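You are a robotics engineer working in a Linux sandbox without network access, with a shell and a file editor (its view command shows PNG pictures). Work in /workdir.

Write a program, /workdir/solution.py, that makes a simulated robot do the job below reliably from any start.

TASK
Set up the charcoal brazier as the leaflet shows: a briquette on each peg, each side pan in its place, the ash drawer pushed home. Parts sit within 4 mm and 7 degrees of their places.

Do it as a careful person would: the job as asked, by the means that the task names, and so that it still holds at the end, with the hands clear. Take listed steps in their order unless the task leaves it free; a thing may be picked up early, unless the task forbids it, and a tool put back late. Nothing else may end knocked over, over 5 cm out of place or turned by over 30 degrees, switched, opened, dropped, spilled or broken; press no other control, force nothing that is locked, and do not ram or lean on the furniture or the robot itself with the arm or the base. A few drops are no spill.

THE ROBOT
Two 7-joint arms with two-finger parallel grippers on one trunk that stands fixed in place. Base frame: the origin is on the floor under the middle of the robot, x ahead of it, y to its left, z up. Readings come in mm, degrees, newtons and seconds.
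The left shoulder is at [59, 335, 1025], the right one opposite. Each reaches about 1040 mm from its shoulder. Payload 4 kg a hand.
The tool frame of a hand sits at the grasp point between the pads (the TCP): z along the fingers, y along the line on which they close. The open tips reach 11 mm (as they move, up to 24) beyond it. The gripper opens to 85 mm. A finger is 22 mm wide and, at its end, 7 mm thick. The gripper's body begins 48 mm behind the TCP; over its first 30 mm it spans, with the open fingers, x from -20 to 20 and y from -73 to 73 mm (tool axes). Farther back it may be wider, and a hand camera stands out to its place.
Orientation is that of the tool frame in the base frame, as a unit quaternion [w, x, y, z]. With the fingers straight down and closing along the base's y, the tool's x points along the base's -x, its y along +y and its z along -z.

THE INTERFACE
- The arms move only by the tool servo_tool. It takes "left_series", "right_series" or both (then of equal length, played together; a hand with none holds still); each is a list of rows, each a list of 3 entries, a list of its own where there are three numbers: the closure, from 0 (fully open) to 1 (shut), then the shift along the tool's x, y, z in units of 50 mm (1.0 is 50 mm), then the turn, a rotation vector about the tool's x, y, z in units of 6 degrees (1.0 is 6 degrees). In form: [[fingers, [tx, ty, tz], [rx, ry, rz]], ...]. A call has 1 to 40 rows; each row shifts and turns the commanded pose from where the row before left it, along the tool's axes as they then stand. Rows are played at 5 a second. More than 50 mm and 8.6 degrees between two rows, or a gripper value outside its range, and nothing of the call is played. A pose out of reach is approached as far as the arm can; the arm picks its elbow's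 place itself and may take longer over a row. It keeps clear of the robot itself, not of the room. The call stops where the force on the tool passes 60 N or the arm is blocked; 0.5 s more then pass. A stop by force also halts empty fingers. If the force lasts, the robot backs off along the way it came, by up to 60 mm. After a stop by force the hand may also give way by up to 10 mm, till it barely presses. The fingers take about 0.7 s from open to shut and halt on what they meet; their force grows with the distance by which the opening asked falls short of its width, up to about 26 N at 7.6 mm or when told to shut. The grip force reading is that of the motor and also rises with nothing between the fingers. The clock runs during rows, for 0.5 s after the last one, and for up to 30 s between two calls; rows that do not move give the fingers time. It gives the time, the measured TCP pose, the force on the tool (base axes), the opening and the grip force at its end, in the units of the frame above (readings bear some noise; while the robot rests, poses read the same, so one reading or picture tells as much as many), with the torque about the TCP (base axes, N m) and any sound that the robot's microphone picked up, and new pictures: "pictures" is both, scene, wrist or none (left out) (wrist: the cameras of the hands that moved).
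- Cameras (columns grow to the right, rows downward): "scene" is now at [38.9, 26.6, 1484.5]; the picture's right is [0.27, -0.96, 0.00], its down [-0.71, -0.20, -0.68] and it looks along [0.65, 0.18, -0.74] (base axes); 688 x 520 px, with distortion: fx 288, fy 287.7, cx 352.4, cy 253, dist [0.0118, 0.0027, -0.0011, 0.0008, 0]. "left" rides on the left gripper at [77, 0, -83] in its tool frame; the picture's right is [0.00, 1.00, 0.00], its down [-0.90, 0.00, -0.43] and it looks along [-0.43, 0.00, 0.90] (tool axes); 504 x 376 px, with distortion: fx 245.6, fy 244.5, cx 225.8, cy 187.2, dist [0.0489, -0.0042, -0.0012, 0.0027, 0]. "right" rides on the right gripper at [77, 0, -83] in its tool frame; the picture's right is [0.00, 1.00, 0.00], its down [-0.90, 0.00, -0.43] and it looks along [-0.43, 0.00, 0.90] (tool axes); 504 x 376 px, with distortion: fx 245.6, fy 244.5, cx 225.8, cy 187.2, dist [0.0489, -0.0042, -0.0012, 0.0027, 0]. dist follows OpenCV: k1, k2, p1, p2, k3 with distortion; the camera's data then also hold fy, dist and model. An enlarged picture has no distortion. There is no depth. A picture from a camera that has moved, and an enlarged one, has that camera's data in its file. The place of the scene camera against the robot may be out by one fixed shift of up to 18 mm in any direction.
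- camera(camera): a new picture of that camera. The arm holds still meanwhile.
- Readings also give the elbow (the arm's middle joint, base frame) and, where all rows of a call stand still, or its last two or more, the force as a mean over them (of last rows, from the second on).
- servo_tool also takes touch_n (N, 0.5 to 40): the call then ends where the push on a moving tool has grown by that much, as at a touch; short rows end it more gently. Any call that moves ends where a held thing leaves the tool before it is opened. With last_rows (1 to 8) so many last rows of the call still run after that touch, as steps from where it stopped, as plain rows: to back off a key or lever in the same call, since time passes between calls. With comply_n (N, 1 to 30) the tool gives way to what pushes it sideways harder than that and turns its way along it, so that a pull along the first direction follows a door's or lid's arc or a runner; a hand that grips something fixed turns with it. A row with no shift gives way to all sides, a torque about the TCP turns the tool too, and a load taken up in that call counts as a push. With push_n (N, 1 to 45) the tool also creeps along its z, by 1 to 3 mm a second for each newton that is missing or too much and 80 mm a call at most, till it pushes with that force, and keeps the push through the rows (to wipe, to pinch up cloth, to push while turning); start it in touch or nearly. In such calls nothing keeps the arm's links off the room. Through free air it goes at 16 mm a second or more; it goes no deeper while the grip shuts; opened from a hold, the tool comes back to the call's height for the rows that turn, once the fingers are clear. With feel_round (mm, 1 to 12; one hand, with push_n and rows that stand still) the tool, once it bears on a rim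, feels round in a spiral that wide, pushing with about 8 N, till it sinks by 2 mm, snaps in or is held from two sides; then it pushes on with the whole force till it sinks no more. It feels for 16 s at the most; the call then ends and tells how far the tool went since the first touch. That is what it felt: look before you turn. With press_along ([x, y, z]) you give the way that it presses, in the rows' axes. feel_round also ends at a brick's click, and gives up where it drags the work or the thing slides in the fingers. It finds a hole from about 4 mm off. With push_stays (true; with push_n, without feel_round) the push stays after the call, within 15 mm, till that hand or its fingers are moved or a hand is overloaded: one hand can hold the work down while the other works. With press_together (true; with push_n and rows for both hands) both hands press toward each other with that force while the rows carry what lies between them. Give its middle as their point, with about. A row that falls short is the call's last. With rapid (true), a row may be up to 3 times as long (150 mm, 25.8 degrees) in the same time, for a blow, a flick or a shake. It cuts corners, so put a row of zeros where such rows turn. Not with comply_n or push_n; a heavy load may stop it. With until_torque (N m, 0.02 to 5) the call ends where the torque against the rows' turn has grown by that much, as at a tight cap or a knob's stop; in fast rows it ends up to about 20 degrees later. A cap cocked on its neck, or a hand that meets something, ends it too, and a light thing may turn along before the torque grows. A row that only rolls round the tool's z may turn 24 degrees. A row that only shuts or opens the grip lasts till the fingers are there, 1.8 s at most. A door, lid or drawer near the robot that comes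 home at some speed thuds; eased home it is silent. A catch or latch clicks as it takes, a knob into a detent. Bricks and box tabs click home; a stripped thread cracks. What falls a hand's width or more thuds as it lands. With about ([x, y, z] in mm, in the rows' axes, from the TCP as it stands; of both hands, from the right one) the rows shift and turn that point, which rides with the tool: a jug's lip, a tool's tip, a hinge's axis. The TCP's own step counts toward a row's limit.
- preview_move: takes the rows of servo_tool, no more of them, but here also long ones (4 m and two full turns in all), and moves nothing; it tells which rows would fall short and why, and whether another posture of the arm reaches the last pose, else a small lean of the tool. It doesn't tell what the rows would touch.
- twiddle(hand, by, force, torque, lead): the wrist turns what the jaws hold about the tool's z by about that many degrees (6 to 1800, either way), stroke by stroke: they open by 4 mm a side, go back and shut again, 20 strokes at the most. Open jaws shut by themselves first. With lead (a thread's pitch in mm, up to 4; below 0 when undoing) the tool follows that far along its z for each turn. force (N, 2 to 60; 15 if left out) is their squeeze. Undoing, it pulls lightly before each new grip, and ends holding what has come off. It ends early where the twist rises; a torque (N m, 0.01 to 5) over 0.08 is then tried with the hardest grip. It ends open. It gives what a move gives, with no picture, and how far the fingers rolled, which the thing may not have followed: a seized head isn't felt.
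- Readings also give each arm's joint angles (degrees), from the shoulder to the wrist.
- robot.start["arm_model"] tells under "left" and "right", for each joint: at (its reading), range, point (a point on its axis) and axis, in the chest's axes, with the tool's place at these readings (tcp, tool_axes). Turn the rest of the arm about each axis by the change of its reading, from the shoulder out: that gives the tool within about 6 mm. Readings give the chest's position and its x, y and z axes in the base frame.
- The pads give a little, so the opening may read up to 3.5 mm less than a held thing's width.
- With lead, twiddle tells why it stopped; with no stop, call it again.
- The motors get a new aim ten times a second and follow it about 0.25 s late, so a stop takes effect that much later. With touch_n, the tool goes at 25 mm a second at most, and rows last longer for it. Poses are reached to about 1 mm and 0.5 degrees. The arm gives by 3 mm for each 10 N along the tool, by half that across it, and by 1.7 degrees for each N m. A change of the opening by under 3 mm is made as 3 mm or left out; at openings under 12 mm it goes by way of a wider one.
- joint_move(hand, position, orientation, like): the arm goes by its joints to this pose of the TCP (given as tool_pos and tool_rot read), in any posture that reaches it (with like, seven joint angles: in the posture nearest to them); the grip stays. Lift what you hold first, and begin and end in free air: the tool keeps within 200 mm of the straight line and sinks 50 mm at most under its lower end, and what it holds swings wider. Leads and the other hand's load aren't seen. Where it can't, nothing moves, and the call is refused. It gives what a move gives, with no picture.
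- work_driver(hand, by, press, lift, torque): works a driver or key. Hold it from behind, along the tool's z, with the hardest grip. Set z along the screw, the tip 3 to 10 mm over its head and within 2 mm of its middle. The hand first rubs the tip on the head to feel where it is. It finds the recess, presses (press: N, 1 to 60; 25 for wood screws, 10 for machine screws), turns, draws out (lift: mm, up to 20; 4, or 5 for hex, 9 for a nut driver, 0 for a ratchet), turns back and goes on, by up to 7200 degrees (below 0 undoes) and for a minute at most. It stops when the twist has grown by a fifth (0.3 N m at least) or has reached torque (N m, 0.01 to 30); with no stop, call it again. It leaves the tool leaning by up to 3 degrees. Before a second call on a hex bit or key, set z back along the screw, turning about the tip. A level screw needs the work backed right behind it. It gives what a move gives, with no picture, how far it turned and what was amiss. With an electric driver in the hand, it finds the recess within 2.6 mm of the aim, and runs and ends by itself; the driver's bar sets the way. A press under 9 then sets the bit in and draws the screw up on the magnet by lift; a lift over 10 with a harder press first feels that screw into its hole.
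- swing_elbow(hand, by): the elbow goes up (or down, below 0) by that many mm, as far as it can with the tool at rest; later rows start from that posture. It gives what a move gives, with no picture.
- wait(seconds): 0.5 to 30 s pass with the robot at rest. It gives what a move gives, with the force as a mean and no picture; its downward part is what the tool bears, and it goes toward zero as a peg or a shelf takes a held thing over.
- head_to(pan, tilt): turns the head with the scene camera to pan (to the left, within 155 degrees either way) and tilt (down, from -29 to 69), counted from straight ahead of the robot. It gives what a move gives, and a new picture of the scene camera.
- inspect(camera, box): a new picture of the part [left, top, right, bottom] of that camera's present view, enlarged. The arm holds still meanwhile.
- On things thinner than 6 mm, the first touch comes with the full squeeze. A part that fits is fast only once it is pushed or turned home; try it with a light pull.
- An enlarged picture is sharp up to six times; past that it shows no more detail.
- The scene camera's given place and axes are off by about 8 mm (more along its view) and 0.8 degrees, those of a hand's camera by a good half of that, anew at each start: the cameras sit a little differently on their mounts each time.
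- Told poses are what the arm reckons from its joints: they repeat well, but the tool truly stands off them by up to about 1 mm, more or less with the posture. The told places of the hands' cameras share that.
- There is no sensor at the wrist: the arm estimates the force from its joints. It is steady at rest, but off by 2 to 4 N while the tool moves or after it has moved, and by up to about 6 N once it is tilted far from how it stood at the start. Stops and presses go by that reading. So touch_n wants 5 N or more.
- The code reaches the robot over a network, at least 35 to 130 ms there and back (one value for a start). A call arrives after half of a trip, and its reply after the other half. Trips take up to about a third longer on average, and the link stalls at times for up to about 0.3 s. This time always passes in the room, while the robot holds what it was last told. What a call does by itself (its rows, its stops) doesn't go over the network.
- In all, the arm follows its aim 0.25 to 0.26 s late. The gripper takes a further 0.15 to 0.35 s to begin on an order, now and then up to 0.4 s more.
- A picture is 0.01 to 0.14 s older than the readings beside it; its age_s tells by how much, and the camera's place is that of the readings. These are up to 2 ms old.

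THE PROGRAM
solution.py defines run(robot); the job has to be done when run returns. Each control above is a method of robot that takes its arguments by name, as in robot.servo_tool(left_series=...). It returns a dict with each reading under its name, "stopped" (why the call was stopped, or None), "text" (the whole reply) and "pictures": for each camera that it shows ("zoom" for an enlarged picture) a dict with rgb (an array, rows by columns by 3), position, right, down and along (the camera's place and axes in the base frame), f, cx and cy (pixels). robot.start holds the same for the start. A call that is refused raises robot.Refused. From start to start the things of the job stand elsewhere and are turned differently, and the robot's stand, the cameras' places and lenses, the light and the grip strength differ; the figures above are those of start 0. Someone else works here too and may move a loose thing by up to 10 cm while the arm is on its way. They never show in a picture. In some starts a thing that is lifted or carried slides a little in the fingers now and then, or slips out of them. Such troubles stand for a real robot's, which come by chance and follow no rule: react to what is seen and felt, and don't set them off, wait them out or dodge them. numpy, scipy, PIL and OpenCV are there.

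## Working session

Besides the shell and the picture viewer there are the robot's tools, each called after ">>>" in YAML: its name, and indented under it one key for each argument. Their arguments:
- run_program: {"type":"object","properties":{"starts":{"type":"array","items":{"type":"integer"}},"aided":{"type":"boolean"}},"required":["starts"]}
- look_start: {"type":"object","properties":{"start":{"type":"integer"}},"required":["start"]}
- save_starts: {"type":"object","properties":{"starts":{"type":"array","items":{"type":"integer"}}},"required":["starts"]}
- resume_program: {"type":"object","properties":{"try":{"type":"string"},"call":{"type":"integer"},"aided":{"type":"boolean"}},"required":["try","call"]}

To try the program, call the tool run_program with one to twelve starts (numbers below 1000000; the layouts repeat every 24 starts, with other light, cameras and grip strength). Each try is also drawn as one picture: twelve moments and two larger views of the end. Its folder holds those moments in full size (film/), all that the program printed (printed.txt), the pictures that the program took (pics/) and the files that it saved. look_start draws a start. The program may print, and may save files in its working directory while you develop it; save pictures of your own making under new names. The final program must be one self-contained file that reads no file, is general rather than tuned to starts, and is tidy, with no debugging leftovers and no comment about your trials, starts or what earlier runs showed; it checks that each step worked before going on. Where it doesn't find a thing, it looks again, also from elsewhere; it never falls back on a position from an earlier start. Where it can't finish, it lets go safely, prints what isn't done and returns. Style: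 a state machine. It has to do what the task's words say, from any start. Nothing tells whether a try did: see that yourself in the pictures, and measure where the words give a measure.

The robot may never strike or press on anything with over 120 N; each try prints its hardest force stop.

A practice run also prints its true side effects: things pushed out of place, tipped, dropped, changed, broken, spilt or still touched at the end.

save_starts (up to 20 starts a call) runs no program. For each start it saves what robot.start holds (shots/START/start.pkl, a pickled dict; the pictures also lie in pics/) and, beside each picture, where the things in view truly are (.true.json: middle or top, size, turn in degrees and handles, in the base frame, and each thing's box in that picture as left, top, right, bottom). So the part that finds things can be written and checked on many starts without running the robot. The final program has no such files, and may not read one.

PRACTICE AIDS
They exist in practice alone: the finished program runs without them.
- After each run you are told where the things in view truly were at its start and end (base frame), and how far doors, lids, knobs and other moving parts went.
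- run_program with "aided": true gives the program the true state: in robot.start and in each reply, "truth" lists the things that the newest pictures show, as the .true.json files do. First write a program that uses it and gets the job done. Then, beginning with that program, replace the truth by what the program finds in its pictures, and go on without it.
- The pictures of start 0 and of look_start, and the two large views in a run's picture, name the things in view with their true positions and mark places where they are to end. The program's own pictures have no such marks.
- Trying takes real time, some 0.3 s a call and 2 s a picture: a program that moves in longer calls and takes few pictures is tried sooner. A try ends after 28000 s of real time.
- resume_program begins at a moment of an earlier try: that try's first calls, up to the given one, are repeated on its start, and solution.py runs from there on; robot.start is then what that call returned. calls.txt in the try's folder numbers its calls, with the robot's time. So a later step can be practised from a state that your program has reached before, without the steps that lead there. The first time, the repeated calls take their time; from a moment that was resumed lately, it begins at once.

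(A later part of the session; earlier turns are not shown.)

```bash
cd /workdir && cat src/4_planning.py src/5_motion.py
```

```text
# --------------------------------------------------------------------------------------- planning

class Reach:
    """An arm as three links with a ball joint at shoulder and wrist, taken from the robot's own model."""

    def __init__(self, start, side):
        model, upright, points, axes = start["arm_model"][side], np.eye(4), [], []
        for angle, point, axis in zip(model["at"], np.array(model["point"]), np.array(model["axis"])):
            points.append(apply(upright, point))
            axes.append(upright[:3, :3] @ axis)
            upright = upright @ pose(point, -angle * axis) @ pose(-point)
        self.signs = np.sum(axes, 1).round()
        self.tool_axes = (upright[:3, :3] @ np.transpose(model["tool_axes"])).round()
        heights = [points[1][2], points[3][2], points[5][2], apply(upright, np.array(model["tcp"]))[2]]
        self.upper, self.fore, self.hand = np.diff(heights)
        self.shoulder = np.r_[points[0][:2], heights[0]] + start["chest position"]
        self.longest = self.upper + self.fore - 11

    def wrist(self, tools):
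        return tools[..., :3, 3] - self.hand * tools[..., :3, 2] - self.shoulder

    def elbow(self, wrist, swivel=0):
        length = np.clip(norm(wrist, axis=-1, keepdims=True), 150, self.longest)
        line = unit(wrist)
        up = unit(Z - line * line[..., 2:])
        up = up * np.cos(np.radians(swivel)) + np.cross(line, up) * np.sin(np.radians(swivel))
        along = (self.upper ** 2 - self.fore ** 2 + length ** 2) / (2 * length)
        return line * along + up * np.sqrt(self.upper ** 2 - along ** 2)

    def roll(self, tools):
        """How far the hand is rolled from having its camera on the far side."""
        return angle_of(np.cross(self.wrist(tools), Z), tools[..., :3, 1])

    def strain(self, tools):
        """The cost of holding the tool so with the elbow up; infinite where the arm cannot."""
        wrist = self.wrist(tools)
        length = norm(wrist, axis=-1)
        bend = angle_of(wrist - self.elbow(wrist), tools[..., :3, 2])
        across = -np.sign(self.shoulder[1]) * bearing(wrist)
        cost = (np.maximum(length - 640, 0) / 90) ** 2 + (np.maximum(self.roll(tools) - 125, 0) / 30) ** 2
        cost += (np.maximum(15 - bend, 0) / 25) ** 2 + (np.maximum(bend - 90, 0) / 15) ** 2
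        possible = (length < self.longest) & (norm(wrist[..., :2], axis=-1) > 290) & (bend < 110) & (across < 65)
        return np.where(possible, cost, np.inf)

    def drawn_in(self, tools):
        """The tools, moved level toward the shoulder where they are out of reach."""
        wrist = self.wrist(tools)
        room = np.sqrt(np.maximum(self.longest ** 2 - wrist[..., 2:] ** 2, 300 ** 2))
        level = wrist * [1, 1, 0]
        return pose(-unit(level) * np.maximum(norm(level, axis=-1, keepdims=True) - room, 0)) @ tools

    def posture(self, tool):
        """Joint angles for a tool pose, with the elbow high and the wrist away from its stops."""
        wrist, options = self.wrist(tool), []
        for swivel, sign in product((0, -20, 20), (1, -1)):
            elbow = self.elbow(wrist, swivel)
            angles = [bearing(elbow), angle_of(elbow, Z)]
            link = (spin(angles[0]) @ pose(turn=angles[1] * Y))[:3, :3]
            forearm = link.T @ (wrist - elbow)
            angles += [bearing(forearm), angle_of(forearm, Z)]
            link = link @ (spin(angles[2]) @ pose(turn=angles[3] * Y))[:3, :3]
            rest = link.T @ tool[:3, :3] @ self.tool_axes.T
            angles += [bearing(sign * rest[:, 2]), sign * angle_of(rest[:, 2], Z), bearing(sign * rest[2] * [-1, 1, 1])]
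            options.append(self.signs * angles)
        return min(options, key=lambda q: abs(q[2]) + abs(q[4]) / 2 + 5 * max(abs(q[6]) - 145, 0))


# A goal is where a part is let go, where it is held just before that, and where it ends up.
Goal = namedtuple("Goal", "release entry rest cost")
# A move takes a part, seen as standing at `start`, with a grip; with a seat as goal it is final.
Move = namedtuple("Move", "arm start grip width opening lift goal final cost")

RELAY_COST = 3.0


def seat_goals(shape, seat):
    """The ways to put a part of this shape into its seat."""
    if shape is DRAWER:
        entry = seat @ pose((-DRAWER_TRAVEL - 26, 0, 2))
        return [Goal(seat @ pose((-short, 0, 2)), entry, seat @ pose(-short * X), cost)
                for short, cost in ((2, 0), (30, 1), (55, 1.3), (80, 2), (95, 3), (105, 3.5), (115, 4), (125, 5),
                                    (138, 7), (150, 10))]
    if shape is PAN:
        return [Goal(raised(seat, drop), raised(seat, 33), seat, (drop / 12) ** 2) for drop in (0, 3, 5, 7, 9, 11, 13)]
    height = {GRATE: 30, BRIQUETTE: 46, PLATE: 24}[shape]
    return [Goal(turned, raised(turned, height), turned, 0) for turned in seat @ spin(np.arange(0, 360, max(shape.period, 30)))]


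def crowding(room, least):
    return np.where(room > least, (np.maximum(7 - room, 0) / 5) ** 2, np.inf)


class Planner:
    """Chooses arm, grip and goal for a part among the other things; a leeway under 1 allows less room."""

    def __init__(self, arms, part, others, table, leeway=1):
        self.arms, self.part, self.others, self.table = arms, part, others, table
        self.grips = part.shape.grips
        self.spread, self.slack = Shape.SPREAD * (1 + leeway) / 2, 2.5 * (1 - leeway)
        self.lift = 10 + 15 * leeway ** 2  # a part is first lifted this much straight up

    def move(self, arm, start, grip, goal, final, cost):
        width = self.grips.widths[grip]
        return Move(self.arms[arm], start, self.grips.tools[grip], width, width + self.spread, self.lift,
                    goal, final, cost)

    def costs(self, stops, spread, floor, least):
        """Cost by arm and grip of holding the part at each of the stops.

        The first stop is where the fingers open by the spread and draw back. With no spread
        given, only the arms' reach is looked at.
        """
        tools = np.array(stops)[:, None] @ self.grips.tools
        costs = np.array([arm.strain(tools).max(0) for arm in self.arms]) + self.grips.costs / 2
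        costs[:, abs(tools[0, :, 2, 1]) > 0.8] = np.inf  # no finger gets under a part
        for width in np.unique(self.grips.widths) if spread else ():
            grips = np.isfinite(costs).any(0) & (self.grips.widths == width)
            path = np.concatenate([tools[:, grips], backed(tools[0, grips], [[14], [30]])])
            room = clearance(hand_balls(round(width + spread)), path, self.others, floor).min(0)
            costs[:, grips] += crowding(room, least - self.slack)
        return costs

    def lifting(self, poses, floor, checked=True):
        """Cost by arm, pose and grip of taking the part up, or setting it down."""
        return np.stack([self.costs([at, raised(at, self.lift)], self.spread * checked, floor, 2) for at in poses], 1)

    def seating(self, goals):
        """Cost by arm, goal and grip of bringing the part into its seat."""
        return np.stack([self.costs([release, (release + entry) / 2, entry], 7, self.table + BOARD, 1.2) + cost
                         for release, entry, _, cost in goals], 1)

    def starts(self):
        """The part's pose, and for a briquette that lies flat also that with the other end as its top."""
        both = [self.part.pose, self.part.pose @ END_OVER_END] if self.part.shape is BRIQUETTE else [self.part.pose]
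        return np.array([T for T in both if T[2, 2] > -0.4] or both)

    def plan(self, goals, ground, banned, due):
        """The cheapest move toward one of the goals, or None; a part that is not due is only put aside."""
        starts = self.starts()
        pick = self.lifting(starts, min(self.part.foot, self.table + BOARD))
        for arm, grip in banned:
            pick[self.arms.index(arm), :, norm(self.grips.tools - grip, axis=(1, 2)) < 0.01] = np.inf
        seat = self.seating(goals)
        direct = pick.min(1) + seat.min(1) + (0 if due else np.inf)
        arm, grip = np.unravel_index(direct.argmin(), direct.shape)
        start, goal = starts[pick[arm, :, grip].argmin()], goals[seat[arm, :, grip].argmin()]
        best = self.move(arm, start, grip, goal, True, direct[arm, grip])
        if best.cost > RELAY_COST + 2 and np.isfinite(pick).any():
            best = min([best] + self.relays(starts, pick, seat.min(1), goals[0].entry, ground), key=lambda m: m.cost)
        return best if np.isfinite(best.cost) else None

    def relays(self, starts, pick, seat, target, ground):
        """Moves to a flat, free spot from which the part can be seated, or which at least is nearer."""
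        shape = self.part.shape
        spots = ground.spots(shape, self.others)
        if not len(spots):
            return []
        if shape is BRIQUETTE and tilt_of(starts[0]) > 45:
            spots[::3] = spots[::3] @ spin(60 * np.arange(len(spots[::3]))) @ ON_ITS_SIDE
        places = spots[:, :3, 3]
        way = norm(places - self.part.centre, axis=1) + 1.5 * norm(places - target[:3, 3], axis=1)
        for thing in self.others:
            way += 6 * np.maximum(thing.shape.radius + shape.radius + 60 - norm(places - thing.centre, axis=1), 0)

        def rate(chosen, checked):
            there = self.lifting(spots[chosen], self.table + (BOARD if shape is not BRIQUETTE else 0), checked)
            first = pick.min(1)[:, None] + there
            onward = np.minimum((there + seat[:, None]).min((0, 2)), 30)
            return first, first.min((0, 2)) + onward + way[chosen] / 500 + RELAY_COST

        some = np.random.default_rng(len(spots)).permutation(len(spots))[:700]
        chosen = some[np.argsort(rate(some, False)[1])[:24]]
        first, totals = rate(chosen, True)
        best = totals.argmin()
        arm, grip = np.unravel_index(first[:, best].argmin(), first[:, best].shape)
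        spot = spots[chosen[best]]
        start, goal = starts[pick[arm, :, grip].argmin()], Goal(spot, raised(spot, 20), spot, 0)
        return [self.move(arm, start, grip, goal, False, totals[best])]

    def push(self, seat, offset):
        """Arm, fingertip poses and remaining distance for the best push on a drawer at this offset from home.

        The fingertips start behind the handle, which may hang low, and soon rise to its proper height.
        """
        short, options = -offset[0], []
        for end in np.arange(0, max(short - 10, 1), 15):
            stops = pose([[-short - 10, offset[1], max(offset[2], -5)], [-max(short - 40, end), 0, 0], [-end, 0, 0]])
            tools = (seat @ stops)[:, None] @ PUSHES.tools
            path = np.concatenate([tools, backed(tools[:1], 30)])
            room = clearance(hand_balls(0), path, self.others, self.table + BOARD).min(0)
            for arm in self.arms:
                costs = arm.strain(tools).max(0) + PUSHES.costs + crowding(room, 3) + end / 8
                options.append((costs.min(), arm, tools[:, costs.argmin()], end))
        cost, *best = min(options, key=lambda option: option[0])
        return best if np.isfinite(cost) else None


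def route(arm, start, end, bodies, things, floor, axis, long_way=False):
    """Tool poses from start to end that keep just clear above the things.

    `bodies` are the balls of the hand and its load, in the tool frame. `axis` is the direction in
    that frame that is kept steadiest: the tool turns round it, the short way or the long way.
    """
    lean = swing(start[:3, :3] @ axis, end[:3, :3] @ axis)
    twist = rotvec(inv(pose(turn=lean) @ start) @ end) @ axis
    twist -= 360 * np.sign(twist) * long_way
    shift = end[:3, 3] - start[:3, 3]
    t = np.linspace(0, 1, int(max(norm(shift) / 20, (norm(lean) + abs(twist)) / 6)) + 2)[:, None]
    line = pose(turn=t * lean) @ start @ pose(turn=t * twist * axis)
    line[:, :3, 3] = start[:3, 3] + t * shift
    lifts = np.arange(0, 330, 10)
    tried = arm.drawn_in(raised(line[:, None], lifts))
    room = clearance(bodies, tried, things, floor)
    margin = np.clip(np.minimum(room[0, 0] + 200 * t, room[-1, 0] + 200 * (1 - t)) - 1, 1, 14)
    needed = line[:, 2, 3] + np.where(room < margin, lifts + 10, 0).max(1)
    ends = np.pad(needed, 1, "edge")
    needed = np.max([ends[:-2], ends[1:-1], ends[2:]], 0)
    heights = np.minimum(np.maximum.accumulate(needed), np.maximum.accumulate(needed[::-1])[::-1])
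    path = arm.drawn_in(raised(line, heights - line[:, 2, 3]))
    rest = path[-1, :3, 3] - end[:3, 3]
    return [*path, *pose(np.outer(np.arange(0, min(norm(rest), 60) + 0.1, 12)[::-1], unit(rest))) @ end]


# ----------------------------------------------------------------------------------------- motion

AIM = unit(np.array([-0.24, 0.0, 0.97]))  # a line of sight from the lens that passes clear of the fingers
SIGHTS = np.array([spin(azimuth) @ pose(turn=-zenith * Y) @ spin(roll - azimuth) @ FINGERS_DOWN @ pose(turn=swing(AIM, Z))
                   for zenith in (0, 12, 24, 36, 48, 58) for azimuth in range(0, 360, 30 if zenith else 360)
                   for roll in range(0, 360, 30)])


def rows_along(poses, closure, shift=45, turn=8):
    """Rows for servo_tool that lead straight from each pose to the next."""
    rows = []
    for start, end in zip(poses, poses[1:]):
        step = between(start, end)
        count = int(max(norm(step[:3]) / shift, norm(step[3:]) / turn)) + 1
        for k in range(count):
            move = pose(turn=-step[3:] * k / count)[:3, :3] @ step[:3] / count
            rows.append([closure, (move / 50).tolist(), (step[3:] / count / 6).tolist()])
    return rows


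class Arm(Reach):
    """One arm with its gripper and camera, and what it last reported."""

    def __init__(self, robot, side):
        super().__init__(robot.start, side)
        self.robot, self.side, self.camera = robot, side, Camera(side)
        self.closure, self.parked, self.lost = 0.0, False, False
        self.note(robot.start)
        self.aim = self.tool

    def note(self, reply):
        self.tool = pose(reply[f"{self.side}_tool_pos"])
        self.tool[:3, :3] = Rotation.from_quat(np.roll(reply[f"{self.side}_tool_rot"], -1)).as_matrix()
        self.gap = reply[f"{self.side}_finger_gap"]
        self.reply = reply
        self.lost = self.lost or "left the tool" in (reply.get("stopped") or "")

    def play(self, rows, **options):
        """Play rows; whether they ran to their end."""
        for first in range(0, len(rows), 40):
            self.note(self.robot.servo_tool(**{f"{self.side}_series": rows[first:first + 40]}, **options))
            if self.reply["stopped"]:
                return False
        return True

    def still(self, count):
        return [[self.closure, [0, 0, 0], [0, 0, 0]]] * count

    def is_at(self, tool, shift, turn):
        miss = between(self.tool, tool)
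        return norm(miss[:3]) < shift and norm(miss[3:]) < turn

    def follow(self, poses, step=30, **options):
        """Move through the poses, by so many mm a row at most; whether nothing stopped the arm."""
        start = self.aim if self.is_at(self.aim, 1.6, 1) else self.tool
        done = self.play(rows_along([start, *poses], self.closure, step) + self.still(1), **options)
        self.aim = poses[-1] if done else self.tool
        return done

    def settle(self, tool):
        """Go straight to a near pose, unless the tool is there; whether it then is."""
        for _ in range(2):
            if self.is_at(tool, 1.2, 0.7) or not self.follow([tool], 15):
                break
        return self.is_at(tool, 2.5, 1.5)

    def feel(self, poses, force):
        """Go slowly through the poses, stopping at a touch; how far short of the last the tool ends."""
        self.follow(poses, 3, touch_n=force)
        return norm(self.tool[:3, 3] - poses[-1][:3, 3])

    def fingers(self, gap):
        closure = float(np.clip(1 - gap / OPEN, 0, 1))
        if closure != self.closure:
            self.closure, self.lost = closure, False
            self.play(self.still(3))

    def holds(self, width):
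        return not self.lost and max(width - 6.5, 1) < self.gap < width + 6.5

    def can_follow(self, poses):
        some = [self.tool, *poses[:-1][::len(poses) // 30 + 1], poses[-1]]
        rows = rows_along(some, self.closure, np.inf, np.inf)
        try:
            reply = self.robot.preview_move(**{f"{self.side}_series": rows})
        except self.robot.Refused:
            return False
        return "fall short" not in reply["text"]

    def repose(self, tool):
        """Go to a pose by the joints, in a posture that leaves room to move on."""
        quaternion = np.roll(Rotation.from_matrix(tool[:3, :3]).as_quat(), 1)
        try:
            self.note(self.robot.joint_move(hand=self.side, position=tool[:3, 3].tolist(),
                                            orientation=quaternion.tolist(), like=self.posture(tool).tolist()))
        except self.robot.Refused:
            return False
        self.aim = self.tool
        return not self.reply["stopped"]

    def view(self):
        return View(self.robot.camera(camera=self.side)["pictures"][self.side], self.camera, self.tool, self.gap)

    def parking(self, work):
        """A pose to wait in, high up and to the side of the work."""
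        outward = np.sign(self.shoulder[1])
        heading = outward * np.clip(outward * bearing(work - self.shoulder) + 75, 10, 90)
        return pose(self.shoulder) @ spin(heading) @ pose((380, 0, 80)) @ FINGERS_DOWN


def viewpoints(arms, target, distance, earlier, apart, things, subject, floor):
    """Arms and tool poses that see the target well, from some degrees apart from the earlier ones; best first."""
    distances = np.repeat(distance * np.array([1, 1.25, 1.6, 2.1]), len(SIGHTS))
    tools = np.tile(SIGHTS, (4, 1, 1))
    tools[:, :3, 3] = target - (tools[:, :3, :3] @ (LENS + distances[:, None] * AIM)[..., None])[..., 0]
    sights = tools[:, :3, :3] @ AIM
    base = (angle_of(sights, -Z) / 42) ** 2 + 2.5 * (distances / distance - 1)
    for tool in earlier:
        base += np.maximum(apart - angle_of(sights, target - apply(tool, LENS)), 0) / 16
        base += np.maximum(1 - norm(rotvec(inv(tool) @ tools), axis=1) / 70, 0)
    costs = np.array([base + arm.strain(tools) + norm(rotvec(inv(arm.tool) @ tools), axis=1) / 250
                      + norm(arm.tool[:3, 3] - target) / 1500 for arm in arms])
    costs[:, tools[:, 2, 3] < floor + 30] = np.inf
    which, best = np.unravel_index(np.argsort(costs, axis=None)[:150], costs.shape)
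    room = clearance(hand_balls(round(OPEN)), tools[best], things, floor)
    line = np.c_[np.linspace(45, 130, 6)[:, None] * -AIM, np.zeros(6)]
    sight = clearance(line, pose(target - tools[best, :3, 3]) @ tools[best],
                      [thing for thing in things if thing is not subject], -np.inf)
    costs = np.where(room > 20, costs[which, best] + np.clip(15 - sight, 0, 20) / 7, np.inf)
    return [(arms[which[k]], tools[best[k]]) for k in np.argsort(costs)[:3] if np.isfinite(costs[k])]
```

```bash
cd /workdir && sed -n 1,290p src/6_job.py
```

```text
# -------------------------------------------------------------------------------------------- job

TABLE_HEIGHT = 740  # the usual height of a dining table, a first guess for the measurement
HEADROOM = 270  # nothing on the table is taller
ON_TABLE, ON_PART, ON_BRAZIER = (6,), (40,), (64, 84, 104, 120)  # heights at which a part may come to lie
PATIENCE = 12  # setbacks with one part before giving up
RETRIES = ((0, 0), (2.2, 0), (-2.2, 0), (0, 2.2), (0, -2.2), (4.5, 0), (-4.5, 0))  # level offsets to try at a seat
SLOT_RETRIES = (0, 2.5, -2.5, 5, 7.5, -5, 10)  # heights to try at the drawer's slot


class Workspace:
    """The table, the things on it as far as they are known, and the arms that move and look among them."""

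    def __init__(self, robot):
        self.robot = robot
        self.arms = [Arm(robot, side) for side in ("left", "right")]
        self.table, self.ground, self.surveyed = TABLE_HEIGHT, None, False
        self.blanks = []  # places where a close look showed nothing
        self.brazier = Thing("brazier", BRAZIER, colour="rust")
        self.leaflet = Thing("leaflet", LEAFLET, colour="white")
        self.grate = Thing("fire grate", GRATE, GRATE_SEAT, "dark")
        self.briquettes = [Thing(f"briquette {k + 1}", BRIQUETTE, colour="charcoal") for k in range(6)]
        pans = [Thing(f"{food} pan", PAN, PAN_SEATS[food], colour)
                for food, colour in (("kimchi", "red"), ("corn", "yellow"), ("chilli", "green"), ("garlic", "white"))]
        self.plate = Thing("grill plate", PLATE, PLATE_SEAT, "brass")
        self.drawer = Thing("ash drawer", DRAWER, DRAWER_SEAT, "steel")
        self.parts = [self.grate, *self.briquettes, *pans, self.plate, self.drawer]

    def known(self, but=None):
        things = (self.brazier, self.leaflet, *self.parts)
        return [thing for thing in things if thing.pose is not None and thing is not but]

    @property
    def floor(self):
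        return self.table + (BOARD if self.surveyed else HEADROOM)

    def base_of(self, part):
        return self.grate if part.shape is BRIQUETTE else self.brazier

    def seat_of(self, part):
        return self.base_of(part).pose @ part.seat

    def in_seat(self, part, at):
        miss, period = inv(self.seat_of(part)) @ at, part.shape.period
        if part.shape is BRIQUETTE and miss[2, 2] < 0:
            miss = miss @ END_OVER_END
        shift = apply(miss, part.shape.centre) - part.shape.centre
        turn = (bearing(miss[:3, 0]) + period / 2) % period - period / 2
        say("   miss", part.name, shift.round(1), round(turn, 1), round(tilt_of(miss), 1))
        if part.shape is PAN:  # down in the trough, it has no room to be off
            return norm(shift) < 5.5 and max(abs(turn), tilt_of(miss)) < 8.5
        leeway = 3.2 if part.shape is PLATE else 4.5  # peg and pocket leave the others little play
        return norm(shift[:2]) < leeway and abs(shift[2]) < 3.2 and max(abs(turn), tilt_of(miss)) < 5

    def in_slot(self, part):
        """The offset from home of the drawer's front, if this is the drawer and it is in its slot."""
        if part is self.drawer:
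            miss = inv(self.seat_of(part)) @ part.pose
            offset = apply(miss, DRAWER_FRONT) - DRAWER_FRONT
            if offset[0] > 8 - DRAWER_TRAVEL and norm(offset[1:]) < 25 and angle_of(miss[:3, 0], X) < 20:
                return offset
        return None

    def outside(self, tool, bodies):
        """The tool, moved level away from the brazier as far as it takes to get out from under the trough."""
        if not self.surveyed:
            return tool
        away = unit((tool[:3, 3] - self.brazier.centre) * [1, 1, 0])
        tools = pose(np.outer(np.arange(0, 130, 10), away)) @ tool
        room = clearance(bodies, raised(tools[:, None], np.arange(0, 120, 12)), [self.brazier], -np.inf)
        return tools[np.argmax(room.min(1) > min(room[0, 0], 4) - 1)]

    def fly(self, arm, end, load=None, held=None):
        """Bring a tool through free air to a pose; whether it got there."""
        bodies, axis, things = hand_balls(round(arm.gap)), Z, self.known(load)
        if load:
            bodies = np.vstack([bodies, np.c_[apply(held, load.shape.skin[:, :3]), load.shape.skin[:, 3] + 2]])
            axis = held[:3, 2]
        first, last = self.outside(arm.tool, bodies), self.outside(end, bodies)

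        def way(start, long_way=False):
            return [start, *route(arm, start, last, bodies, things, self.floor, axis, long_way), end]

        paths = sorted((way(first), way(first, True)), key=lambda path: arm.roll(np.array(path)).max() // 165)
        path = next((path for path in paths if arm.can_follow(path)), None)
        if path is None:
            high = [arm.drawn_in(raised(tool, max(self.table + HEADROOM + 60 - tool[2, 3], 0))) for tool in (first, last)]
            if not (arm.follow([first, high[0]]) and arm.repose(high[1])):
                return False
            path = way(arm.tool)
        return arm.follow(path) and (arm.is_at(end, 6, 3) or arm.is_at(end, 45, 6) and arm.settle(end))

    def park(self, arm):
        if not arm.parked:
            arm.parked = self.fly(arm, arm.parking(self.brazier.centre if self.brazier.pose is not None else 700 * X))

    def travel(self, arm, end, load=None, held=None):
        """Fly with one arm, the other out of its way."""
        self.park(self.arms[1 - self.arms.index(arm)])
        arm.parked = False
        return self.fly(arm, end, load, held)

    def look(self, target, distance, count, arms=None, but=None, apart=32):
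        """Pictures of a point from so many different sides, all by one arm."""
        views, tools = [], []
        for _ in range(count):
            options = viewpoints(arms or self.arms, target, distance, tools, apart, self.known(), but, self.floor)
            for arm, tool in options:
                if self.travel(arm, tool):
                    arm.fingers(OPEN)
                    views.append(arm.view())
                    tools.append(tool)
                    arms = [arm]
                    break
        if self.ground and views:
            self.ground.note(views)
        return views

    def sweep(self):
        """Points from over which the whole table is seen."""
        frame = pose(self.brazier.pose[:3, 3]) @ spin(bearing(self.brazier.centre))
        return [apply(frame, np.array([depth, side * out, 20])) for side in (-1, 1)
                for depth, out in ((-150, 270), (-150, 460), (70, 460), (70, 270))]

    def brazier_in(self, views, around, half, cell):
        """The brazier's rough pose in a square of the views, or None."""
        peaks = Overhead(views, around, half, cell).peaks(signs_of(BRAZIER, "rust"), [0], self.table) if views else []
        return peaks[0][1] if peaks and peaks[0][0] > 0.38 else None

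    def possible(self, thing, at):
        """Whether a thing could be there: borne by the table or the brazier, and where no other is."""
        centre, core = apply(at, thing.shape.centre), apply(at, LOOKS[thing.shape].core)
        raised_by = apply(at, thing.shape.vertices)[:, 2].min() - self.table
        borne = raised_by < 55 or norm(centre[:2] - self.brazier.centre[:2]) < 135
        others = [other for other in self.known(thing) if not (other is self.grate and other.seated)]
        return (borne and self.ground.at(self.ground.top, core).mean() > 0.4
                and not any(covers(other, core) for other in others)
                and sum(norm(centre - blank) < 15 for blank in self.blanks) < 2)

    def find(self, thing, overhead, levels, least=CONVINCING - 0.05):
        """Look for a thing at about one of these heights over the table; the quality of the find, or 0."""
        shape, fits = thing.shape, []
        turns, peaks = np.arange(0, 360, 7.5) if shape.period == 360 else [0], []
        for level in levels:
            colour = "dark" if shape is BRIQUETTE and level not in ON_BRAZIER else thing.colour
            peaks += overhead.peaks(signs_of(shape, colour), turns, self.table + level)[:40]
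        if levels != ON_TABLE:
            peaks += overhead.tumbled(shape, thing.colour, self.table) if shape is not BRIQUETTE else []
            peaks += [(0.8, self.seat_of(thing))] if thing.seat is not None else []
        peaks = [peak for peak in sorted(peaks, key=lambda peak: -peak[0]) if self.possible(thing, peak[1])]
        for score, guess in peaks[:10]:
            good = [best for best, found in fits if found.quality > SURE or shape is LEAFLET]
            if score < max(good + [0.6]) - 0.15 or len(good) > 1 + len(levels) // 3:
                break
            views = clearest(overhead.views, apply(guess, shape.centre), 3)
            found = pin_down(thing, guess, views, self.known(thing)) if views else Fit(guess, 0, 0)
            say("   find", thing.name, round(score, 2), found)
            if shape is LEAFLET:
                fits.append((score, found._replace(pose=guess)))
            elif found.quality > least and found.seen > 0.33 * (shape is BRIQUETTE) and self.possible(thing, found.pose):
                fits.append((score, found))
        if not fits:
            return 0
        thing.pose, quality, _ = max(fits, key=lambda item: item[0] / 2 + item[1].quality)[1]
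        return quality

    def stands(self, base, views):
        """Whether the brazier or its grate is where it was, for all that the views show."""
        found = track(base.shape, base.pose, views, (2, 2, 0.5, 0.01, 0.01, 1), self.known(base))
        say("   base", found, between(base.pose, found.pose))
        return found.seen < 0.15 or found.quality > 0.4 and norm(found.pose[:3, 3] - base.pose[:3, 3]) < 3.5

    def review(self, part, views, around):
        """Check on the parts next to this one: find those that have moved, doubt those that sit wrong."""
        for thing in self.parts:
            if (thing.pose is None or thing is part or thing is self.grate and thing.seated
                    or norm(thing.centre - part.centre) > 130 + thing.shape.radius):
                continue
            found = track(thing.shape, thing.pose, views, (2, 2, 1.5, 2, 2, 3), self.known(thing))
            say("   neighbour", thing.name, found)
            if found.seen < 0.4:
                continue
            if not thing.seated and found.quality < CONVINCING:
                self.find(thing, around, ON_TABLE)
            elif thing.seated and thing.setbacks < 3 and (found.quality < 0.35 or not self.in_seat(thing, found.pose)):
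                thing.seated = False
                thing.setbacks += 1
                print(f"{thing.name}: it needs another look")


def covers(thing, points):
    """Whether a good share of the points lie in the thing, or in its hollow."""
    local = apply(inv(thing.pose), points)
    if thing.shape is BRAZIER:
        return (norm(local[:, :2], axis=1) < 110).mean() > 0.3 and local[:, 2].mean() < 50
    low, high = thing.shape.vertices.min(0), thing.shape.vertices.max(0)
    if thing.shape is not BRIQUETTE:
        local[:, 2] = np.where((local[:, 2] > low[2] - 25) & (local[:, 2] < high[2] + 2), low[2] + 1.5, local[:, 2])
    return (thing.shape.distance(local, 10) < 4).mean() > 0.3


class Job(Workspace):
    """The state machine: each state is a method that returns the next state."""

    def __init__(self, robot):
        super().__init__(robot)
        self.part = self.due = self.brazier  # the part in hand, and the one whose turn it is
        self.views = []
        self.move = self.held = self.last_seen = None
        self.banned, self.catches = [], 0
        self.pushed = self.disturbed = False

    def run(self):
        state = self.locate
        while state:
            state = state()

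    def setback(self, state, reason):
        self.part.setbacks += 1
        print(f"{self.part.name}: {reason}")
        return state if self.part.setbacks <= PATIENCE else self.finish

    def locate(self):
        """Find the brazier roughly: in the first pictures, else by turning the head."""
        pictures, scene, attempt = self.robot.start["pictures"], Camera("scene"), self.brazier.setbacks
        if attempt == 0:
            views = [View(pictures["scene"], scene)]
            views += [View(pictures[arm.side], arm.camera, arm.tool, arm.gap) for arm in self.arms]
        else:
            for arm in self.arms:
                self.park(arm)
            pan = (0, 45, -45, 20, -20, 80, -80)[(attempt - 1) % 7]
            views = [View(self.robot.head_to(pan=pan, tilt=45)["pictures"]["scene"], scene)]
        for view in views:
            view.camera.balance([view])
        self.brazier.pose = self.brazier_in(views, 400 * X, 900, 5)
        return self.setback(self.locate, "not in sight") if self.brazier.pose is None else self.calibrate

    def calibrate(self):
        """Look at the brazier with both hands to find how their cameras sit."""
        self.views = []
        for arm in sorted(self.arms, key=lambda arm: norm(self.brazier.centre - arm.shoulder)):
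            views = self.look(apply(self.brazier.pose, 90 * Z), 290, 3, [arm], self.brazier)
            if views:
                arm.camera.balance(views)
            self.views += views
        rough = self.brazier_in(self.views, self.brazier.centre, 250, 3)
        found = calibrate(self.views, rough, 10) if rough is not None else Fit(None, 0, 0)
        say("   brazier", found)
        if found.quality < CONVINCING:
            return self.setback(self.locate, "not made out")
        self.brazier.pose, self.table = found.pose, found.pose[2, 3]
        return self.survey

    def survey(self):
        """Find all things on the table."""
        self.ground = Ground(self.brazier.pose[:3, 3])
        self.ground.note(self.views)
        for target in self.sweep():
            self.views += self.look(target, 370, 1)
        self.ground.find_edge()
        self.brazier.pose = facing(self.views, self.brazier.pose)
        overhead = Overhead(self.views, self.brazier.centre, 720, 4, self.brazier.pose)
        self.find(self.leaflet, overhead, (0,))
        for part in self.parts[::-1]:
            self.find(part, overhead, ON_TABLE)
        self.surveyed = True
        return self.measure

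    def measure(self):
        """Take close views of the brazier, to settle its pose and the cameras' mounts."""
        for arm in self.arms[::-1]:
            self.views += self.look(apply(self.brazier.pose, 80 * Z), 170, 3, [arm], self.brazier, apart=65)
        self.views += self.look(apply(self.brazier.pose, np.array([-150, 0, 25])), 220, 1)
        found = calibrate(self.views, facing(self.views, self.brazier.pose), 3)
        say("   brazier", found, *[between(np.eye(4), arm.camera.mount) for arm in self.arms])
        self.disturbed = found.quality < CONVINCING
        if not self.disturbed:
            self.brazier.pose, self.table = found.pose, found.pose[2, 3]
        return self.choose

    def relocate(self):
        """Find the brazier again; what sits in it has moved with it."""
        before = self.brazier.pose
        views = self.look(apply(before, 90 * Z), 290, 3, but=self.brazier)
        fits = [track(BRAZIER, before, views, (4, 4, 0.3, 0.01, 0.01, 3), self.known(self.brazier))] if views else []
        rough = self.brazier_in(views, self.brazier.centre, 250, 3)
        if rough is not None:
```

```bash
cd /workdir && sed -n 290,560p src/6_job.py; cat build.py src_dev.py hook_drop.py edit.py
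```

```text
        if rough is not None:
            turned = pose(rough[:3, 3] - before[:3, 3]) @ before @ spin(np.arange(-44, 45, 2))
            start = hunt(BRAZIER, turned, views, np.array([4, 4, 0.3, 0.01, 0.01, 1]))
            fits.append(fit(BRAZIER, start, views, (3, 3, 0.3, 0.01, 0.01, 2)))
        found = max(fits + [Fit(before, 0, 0)], key=lambda found: found.quality)
        say("   relocated", found, between(before, found.pose))
        if found.quality < 0.4:
            return self.setback(self.relocate, "the brazier is not made out")
        for thing in [self.brazier] + [part for part in self.parts if part.seated]:
            thing.pose = found.pose @ inv(before) @ thing.pose
        self.disturbed = False
        return self.setback(self.examine, "the brazier has been measured anew")

    def choose(self):
        """Take up the next part in the leaflet's order; briquettes may come in any, the far pegs first."""
        waiting = [part for part in self.parts if not part.seated]
        if not waiting:
            return self.finish
        self.part, self.banned, self.last_seen = waiting[0], [], None
        if self.part.shape is BRIQUETTE:
            self.part = min((part for part in waiting if part.shape is BRIQUETTE), key=lambda part: (
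                part.seat is None, part.pose is None, part.setbacks,
                part.pose is None or norm(part.centre - self.brazier.centre)))
        self.due = self.part
        if self.part.seat is None:
            taken = [part.seat for part in self.briquettes if part.seat is not None]
            free = [seat for seat in PEG_SEATS if not any(np.array_equal(seat, peg) for peg in taken)]
            self.part.seat = max(free, key=lambda seat: min(
                norm((self.grate.pose @ seat)[:3, 3] - arm.shoulder) for arm in self.arms))
        return self.search if self.part.pose is None else self.examine

    def examine(self):
        """Measure the part from close by, and tell from that what it needs."""
        part = self.part
        self.last_seen = part.centre if self.in_slot(part) is None else apply(part.pose, DRAWER_FRONT)
        self.views = self.look(self.last_seen, 165 + part.shape.radius * 0.7, 2, but=part)
        if not self.views:
            return self.setback(self.search, "it cannot be seen from close by")
        found = pin_down(part, part.pose, self.views, self.known(part))
        say("   examine", part.name, found)
        if found.quality < CONVINCING:
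            self.blanks.append(part.centre)
            return self.setback(self.search, "not where it was")
        part.pose = found.pose
        if self.disturbed or not self.stands(self.brazier, self.views):
            return self.relocate
        self.review(part, self.views, Overhead(self.views, part.centre, 330, 3, self.brazier.pose))
        offset = self.in_slot(part)
        if offset is None:
            part.seated = part is not self.drawer and self.in_seat(part, part.pose)
            return self.choose if part.seated else self.plan
        say("   drawer", offset)
        part.pose = self.seat_of(part) @ pose(offset)
        part.seated = offset[0] > (-3 if self.pushed else -1)
        return self.choose if part.seated else self.push

    def search(self):
        """Look for the part where it was last seen, on the brazier, under its trough, and all over the table."""
        part, top = self.part, apply(self.brazier.pose, 90 * Z)
        part.pose = None
        targets = [] if self.last_seen is None else [np.r_[self.last_seen[:2], self.table + 20]]
        targets += [top, *apply(self.brazier.pose, arc(115, 20, 45, 405, 4)), *self.sweep()]
        best = CONVINCING - 0.05
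        for target in targets:
            near = norm(target - top) < 300
            views = self.look(target, 300, 3 if near else 2, but=part)
            if views:
                levels = ON_TABLE + ON_PART + ON_BRAZIER * int(near)
                best = max(best, self.find(part, Overhead(views, target, 260, 3, self.brazier.pose), levels, best))
            if best > SURE:
                break
        if part.pose is None:
            print(f"{part.name}: not found")
            return self.finish
        return self.examine

    def plan(self):
        """Choose arm, grip and goal; where there is no room for that, make do with less."""
        part = self.part
        for leeway in (1, 0.5, 0):
            planner = Planner(self.arms, part, self.known(part), self.table, leeway)
            self.move = planner.plan(seat_goals(part.shape, self.seat_of(part)), self.ground, self.banned, part is self.due)
            if self.move:
                say("   move", self.move, leeway)
                part.pose = self.move.start
                part.setbacks += not self.move.final
                return self.approach
        return self.setback(self.make_room, "no way to take it")

    def make_room(self):
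        """Turn to a loose part next to the one that is due, to put it aside; among briquettes, to the next."""
        due = self.due
        if due.shape is BRIQUETTE:
            due.seat = None
        close = [part for part in self.parts
                 if not (part is due or part.seated or part.pose is None or part.shape is BRIQUETTE)
                 and clearance(due.shape.skin + [0, 0, 0, 30], due.pose, [part], -np.inf) < 0]
        if not close:
            return self.choose
        self.part, self.banned = min(close, key=lambda part: part.setbacks), []
        return self.examine

    def approach(self):
        """Go to just before the grip and make sure that the part is still there."""
        part, move, arm = self.part, self.move, self.move.arm
        tool = part.pose @ move.grip
        arm.fingers(move.opening)
        if not (self.travel(arm, backed(tool, 30)) and arm.follow([backed(tool, 22)], 8)):
            self.banned.append((arm, move.grip))
            return self.setback(self.examine, "the arm does not get to it")
        view, others = arm.view(), self.known(part)
        found = track(part.shape, part.pose, [view], (2, 2, 1.5, 1, 1, 2), others)
        say("   near", found, between(part.pose, found.pose))
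        if found.seen > 0.1:
            if found.quality < 0.42 or norm(apply(found.pose, part.shape.centre) - part.centre) > 7:
                self.withdraw(8)
                return self.setback(self.examine, "it has moved")
            views = self.views + [view]
            part.pose = fit(part.shape, found.pose, views, (1, 1, 1, 1, 1, 1), others, reaches=(2, 1.5)).pose
        return self.grasp

    def withdraw(self, distance=30):
        arm = self.move.arm
        arm.follow([backed(arm.tool, distance), raised(backed(arm.tool, distance), 20)], 12)

    def let_go(self):
        self.move.arm.fingers(self.move.arm.gap + 7)
        self.withdraw()

    def grasp(self):
        part, move, arm = self.part, self.move, self.move.arm
        tool = part.pose @ move.grip
        if arm.feel([tool], 9) > 3 or not arm.settle(tool):
            self.withdraw()
            self.banned.append((arm, move.grip))
            return self.setback(self.examine, "the fingers met something")
        arm.fingers(0)
        say("   gap", arm.gap, arm.reply[f"{arm.side}_grip_force"])
        if not arm.holds(move.width):
            self.let_go()
            return self.setback(self.examine, "the grip missed")
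        self.held, self.catches, self.blanks = inv(move.grip), 0, []
        self.move = move._replace(start=part.pose)
        arm.follow([raised(arm.tool, move.lift)], 10)
        return self.carry

    def dropped(self):
        arm = self.move.arm
        self.last_seen = apply(arm.tool @ self.held, self.part.shape.centre)
        self.banned = []
        arm.follow([raised(arm.tool, 40)], 12)
        return self.setback(self.search, "it slipped out of the fingers")

    def turn_back(self, reason):
        """Make the place that the part was taken from its goal."""
        move = self.move
        print(f"{self.part.name}: {reason}")
        self.part.setbacks += 1
        self.banned.append((move.arm, move.grip))
        self.move = move._replace(goal=Goal(move.start, raised(move.start, move.lift), move.start, 0), final=False)
        self.catches = 0
        return self.carry

    def carry(self):
        part, move, arm = self.part, self.move, self.move.arm
        arrived = arm.holds(move.width) and self.travel(arm, move.goal.entry @ inv(self.held), part, self.held)
        if not arm.holds(move.width):
            return self.dropped
        if not arrived and move.goal.rest is not move.start:
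            return self.turn_back("the arm does not get to the goal")
        return self.align

    def align(self):
        """Measure how the part sits in the hand, and that the brazier still stands where it did."""
        part, move, arm = self.part, self.move, self.move.arm
        view, gripped = arm.view(), arm.tool @ inv(move.grip)
        pads = arm.tool @ pose((fingertip(move.width) - 8) * Z)
        found = track(part.shape, gripped, [view], (2, 0.8, 3, 1, 1.5, 1), self.known(part), pads)
        say("   in hand", found, between(gripped, found.pose))
        if found.quality > CONVINCING:
            self.held = inv(arm.tool) @ found.pose
        part.pose = arm.tool @ self.held
        if move.final and not self.stands(self.brazier, [view]):
            self.disturbed = True
            return self.turn_back("the brazier seems to have moved")
        return self.lower

    def lower(self):
        """Bring the part into its goal by feel; after a catch, try a little to the side."""
        part, move, arm = self.part, self.move, self.move.arm
        goal, slides = move.goal, part is self.drawer and move.final
        way = unit(goal.release[:3, 3] - goal.entry[:3, 3])
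        if slides:  # a drawer that is only pinched by a wall lets its nose hang
            aside = pose((SLOT_RETRIES[self.catches] + (2.5 if move.width < 10 else -1)) * Z)
        else:
            closing = unit(arm.tool[:3, 1] * [1, 1, 0])
            aside = pose(np.array(RETRIES[self.catches]) @ [np.cross(closing, Z), closing])
        entry, release = (aside @ at @ inv(self.held) for at in (goal.entry, goal.release))
        beyond = 0 if norm(goal.release - goal.rest) > 0.1 else 2.5 if move.final else BOARD + 2
        arm.settle(entry)
        short = max(arm.feel([pose(way * beyond) @ release], 6) - beyond, 0)
        say("   lowered", round(short, 1), bool(arm.reply["stopped"]), arm.gap)
        if not arm.holds(move.width):
            return self.dropped
        allowed = max(DRAWER_HELD - norm(goal.rest[:3, 3] - self.seat_of(part)[:3, 3]), 5) if slides else 3.5
        if short > allowed and move.final:
            arm.follow([entry], 10)
            self.catches += 1
            print(f"{part.name}: it caught on the way in")
            if self.catches == len(RETRIES):
                return self.turn_back("it does not go in")
            return self.lower if slides else self.align
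        part.pose, self.pushed = pose(-way * short * slides) @ goal.rest, False
        if goal.rest is not move.start:
            self.banned = []
        self.let_go()
        if part.setbacks > PATIENCE:
            return self.finish
        return self.examine if part is self.due else self.choose

    def push(self):
        """Push the drawer home with the shut fingertips."""
        part, seat = self.part, self.seat_of(self.part)
        offset = between(seat, part.pose)[:3]
        push = Planner(self.arms, part, self.known(part), self.table).push(seat, offset)
        if push is None:
            self.pushed = True
            return self.setback(self.examine if offset[0] > -3 else self.plan, "no way to push it")
        arm, (start, level, last), end = push
        arm.fingers(0)
        if self.travel(arm, backed(start, 30)) and arm.settle(start):
            left = arm.feel([level, pose(4 * seat[:3, 0]) @ last], 25)
            say("   pushed", offset, end, round(left, 1), arm.reply["stopped"], arm.gap, arm.reply[f"{arm.side}_ft_force"])
            clear = pose(-12 * seat[:3, 0]) @ arm.tool
            arm.follow([clear, backed(clear, 30)], 12)
            part.pose, self.pushed = seat @ pose(-max(end + left - 4, 0) * X), end == 0
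        part.setbacks += 1
        return self.examine if part.setbacks <= PATIENCE else self.finish

    def finish(self):
        for arm in self.arms:
            self.park(arm)
        undone = [part.name for part in self.parts if not part.seated]
        print("Not done: " + ", ".join(undone) if undone else "The brazier is set up.")


def say(*words):
    pass


def run(robot):
    Job(robot).run()
import sys,glob
s=''.join(open(f).read() for f in sorted(glob.glob('/workdir/src/*.py')))
if 'final' not in sys.argv: s+=open('/workdir/src_dev.py').read()
for f in sys.argv[1:]:
    if f.endswith('.py'): s+='\n\n'+open(f).read()
compile(s,'solution.py','exec'); open('/workdir/solution.py','w').write(s); print(len(s.splitlines()),'lines')


# ---- development wrapper
import pickle as _pickle, time as _time, traceback as _tb
np.set_printoptions(suppress=True, precision=2, linewidth=200)


class _Proxy:
    def __init__(self, robot):
        self._robot, self.Refused, self.start, self.log = robot, robot.Refused, robot.start, []
        self._keep('start', {}, robot.start)

    def _keep(self, name, kw, r):
        if isinstance(r, dict):
            r = dict(r)
            if r.get('pictures'):
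                r['pictures'] = {c: dict(p, rgb=cv2.imencode('.png', p['rgb'])[1]) for c, p in r['pictures'].items()}
        self.log.append((name, kw, r))

    def __getattr__(self, name):
        def call(**kw):
            try:
                r = getattr(self._robot, name)(**kw)
            except self.Refused as e:
                self.log.append((name, kw, str(e)))
                print('REFUSED', name, str(e)[:150])
                raise
            self._keep(name, kw, r)
            if name == 'joint_move' or (r.get('stopped') and 'touch_n' not in kw):
                print(name, r.get('stopped'))
            return r
        return call


def run(robot):
    proxy = _Proxy(robot)
    _P[:] = [proxy]
    job = Job(proxy)
    try:
        DEV_RUN(job, proxy)
    except Exception:
        print(_tb.format_exc()[-1500:])
    finally:
        _pickle.dump(proxy.log, open('log.pkl', 'wb'))
        open('trace.txt', 'w').write('\n'.join(_LINES) + '\n')


_P = []


def _fmt(w):
    if isinstance(w, Fit):
        if w.pose is None:
            return "nothing"
        return f"q{w.quality:.2f} seen{w.seen:.2f} at{w.pose[:3, 3].round(1)} yaw{bearing(w.pose[:3, 0]):.1f} tilt{tilt_of(w.pose):.1f}"
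    if isinstance(w, Move):
        t = w.start @ w.grip
        return (f"{w.arm.side} tilt{angle_of(t[:3, 2], -Z):.0f} w{w.width} at{apply(w.grip, fingertip(w.width) * Z).round()} c{w.cost:.1f} "
                + (f"off{between(w.goal.rest, w.goal.release)[2]:.0f}" if w.final else f"via{w.goal.rest[:3, 3].round()}"))
    if isinstance(w, np.ndarray):
        return str(w.round(1))
    return str(w)


_LINES = []


def say(*words):
    _LINES.append(f"[{len(_P[0].log) - 1}] " + " ".join(map(_fmt, words)))


_print = print


def print(*words):
    say("!!", *words)
    _print(f"[{len(_P[0].log) - 1}]", *words)


def _snap(job):
    things = [job.brazier, job.leaflet, *job.parts]
    m = job.move
    return dict(things={t.name: (t.pose, t.seat, t.seated, t.setbacks) for t in things}, part=job.part.name, table=job.table,
                held=job.held, move=m and m._replace(arm=m.arm.side, goal=tuple(m.goal))._asdict(), last_seen=job.last_seen,
                cams={a.side: (a.camera.mount, a.camera.doubt, a.camera.wood) for a in job.arms})


def DEV_HOOK(job, state):
    return state


def DEV_RUN(job, proxy):
    state, snaps = job.locate, []
    try:
        while state:
            snaps.append(dict(_snap(job), state=state.__name__, call=len(proxy.log) - 1))
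            state = DEV_HOOK(job, state)()
    finally:
        _pickle.dump((snaps, job.ground and (job.ground.centre, job.ground.table, job.ground.votes)), open('snaps.pkl', 'wb'))
    _print('calls', len(proxy.log), 'cpu', round(_time.process_time()))


_DONE = set()


def DEV_HOOK(job, state):
    name = state.__name__
    if name == 'finish' and job.drawer.seated and 'shove' in _MODE:
        seat = job.seat_of(job.drawer)
        arm, (start, level, last), end = Planner(job.arms, job.drawer, job.known(job.drawer), job.table).push(seat, np.array([-2., 0, 0]))
        arm.fingers(0)
        job.travel(arm, backed(start, 30)); arm.settle(start)
        for d in (0, 4, 8, 12, 16):
            arm.follow([pose(d * seat[:3, 0]) @ last], 3)
            r = job.robot.camera(camera=arm.side)
            _print('shove', d, (between(seat, arm.tool)[:3] - between(seat, last)[:3]).round(1), arm.reply[f'{arm.side}_ft_force'],
                   [t['centre'][:2] for t in r.get('truth', []) if t['name'] in ('ash drawer', 'charcoal brazier')])
        clear = pose(-20 * seat[:3, 0]) @ arm.tool
        arm.follow([clear, backed(clear, 30)], 12)
    if name == 'carry' and job.move.final:
        part = job.part
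        key = {GRATE: 'grate', PLATE: 'plate', DRAWER: 'drawer'}.get(part.shape) or \
            ('b%d' % sum(b.seated for b in job.briquettes) if part.shape is BRIQUETTE else part.name[:4])
        if key in _MODE and key not in _DONE:
            _DONE.add(key)
            arm, rng = job.move.arm, np.random.default_rng(int(abs(part.pose[0, 3]) * 100))
            def play(rows, **options):
                if len(rows) < 12:
                    return Arm.play(arm, rows, **options)
                del arm.play
                n = min(int(rng.integers(*_ROWS)), len(rows) - 5)
                arm.closure = float(np.clip(1 - (arm.gap + 14) / OPEN, 0, 1))
                Arm.play(arm, rows[:n] + [[arm.closure] + r[1:] for r in rows[n:n + 2]] + arm.still(4))
                arm.lost = True
                r = job.robot.camera(camera=arm.side)
                _print(f'[{len(_P[0].log) - 1}] DROP', key, n, 'from', (arm.tool @ job.held)[:3, 3].round(), '->',
                       [(t['centre'], t['tilt']) for t in r.get('truth', [])
                        if (part.name[:5] if part.shape is not PLATE else 'plate') in t['name'] and np.linalg.norm(np.array(t['centre'][:2]) - arm.tool[:2, 3]) < 90][:2])
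                return False
            arm.play = play
    return state
def sub(f,a,b):
    f='/workdir/src/'+f; s=open(f).read(); assert s.count(a)==1,(f,s.count(a),a); open(f,'w').write(s.replace(a,b))
def cut(f,a,b,new):
    """replace from marker a up to (not including) marker b"""
    f='/workdir/src/'+f; s=open(f).read(); assert s.count(a)==1,(f,s.count(a),a); i=s.index(a); j=s.index(b,i+1) if b else len(s); open(f,'w').write(s[:i]+new+s[j:])
G,P,V,N,M,J='1_geometry.py','2_parts.py','3_vision.py','4_planning.py','5_motion.py','6_job.py'
```

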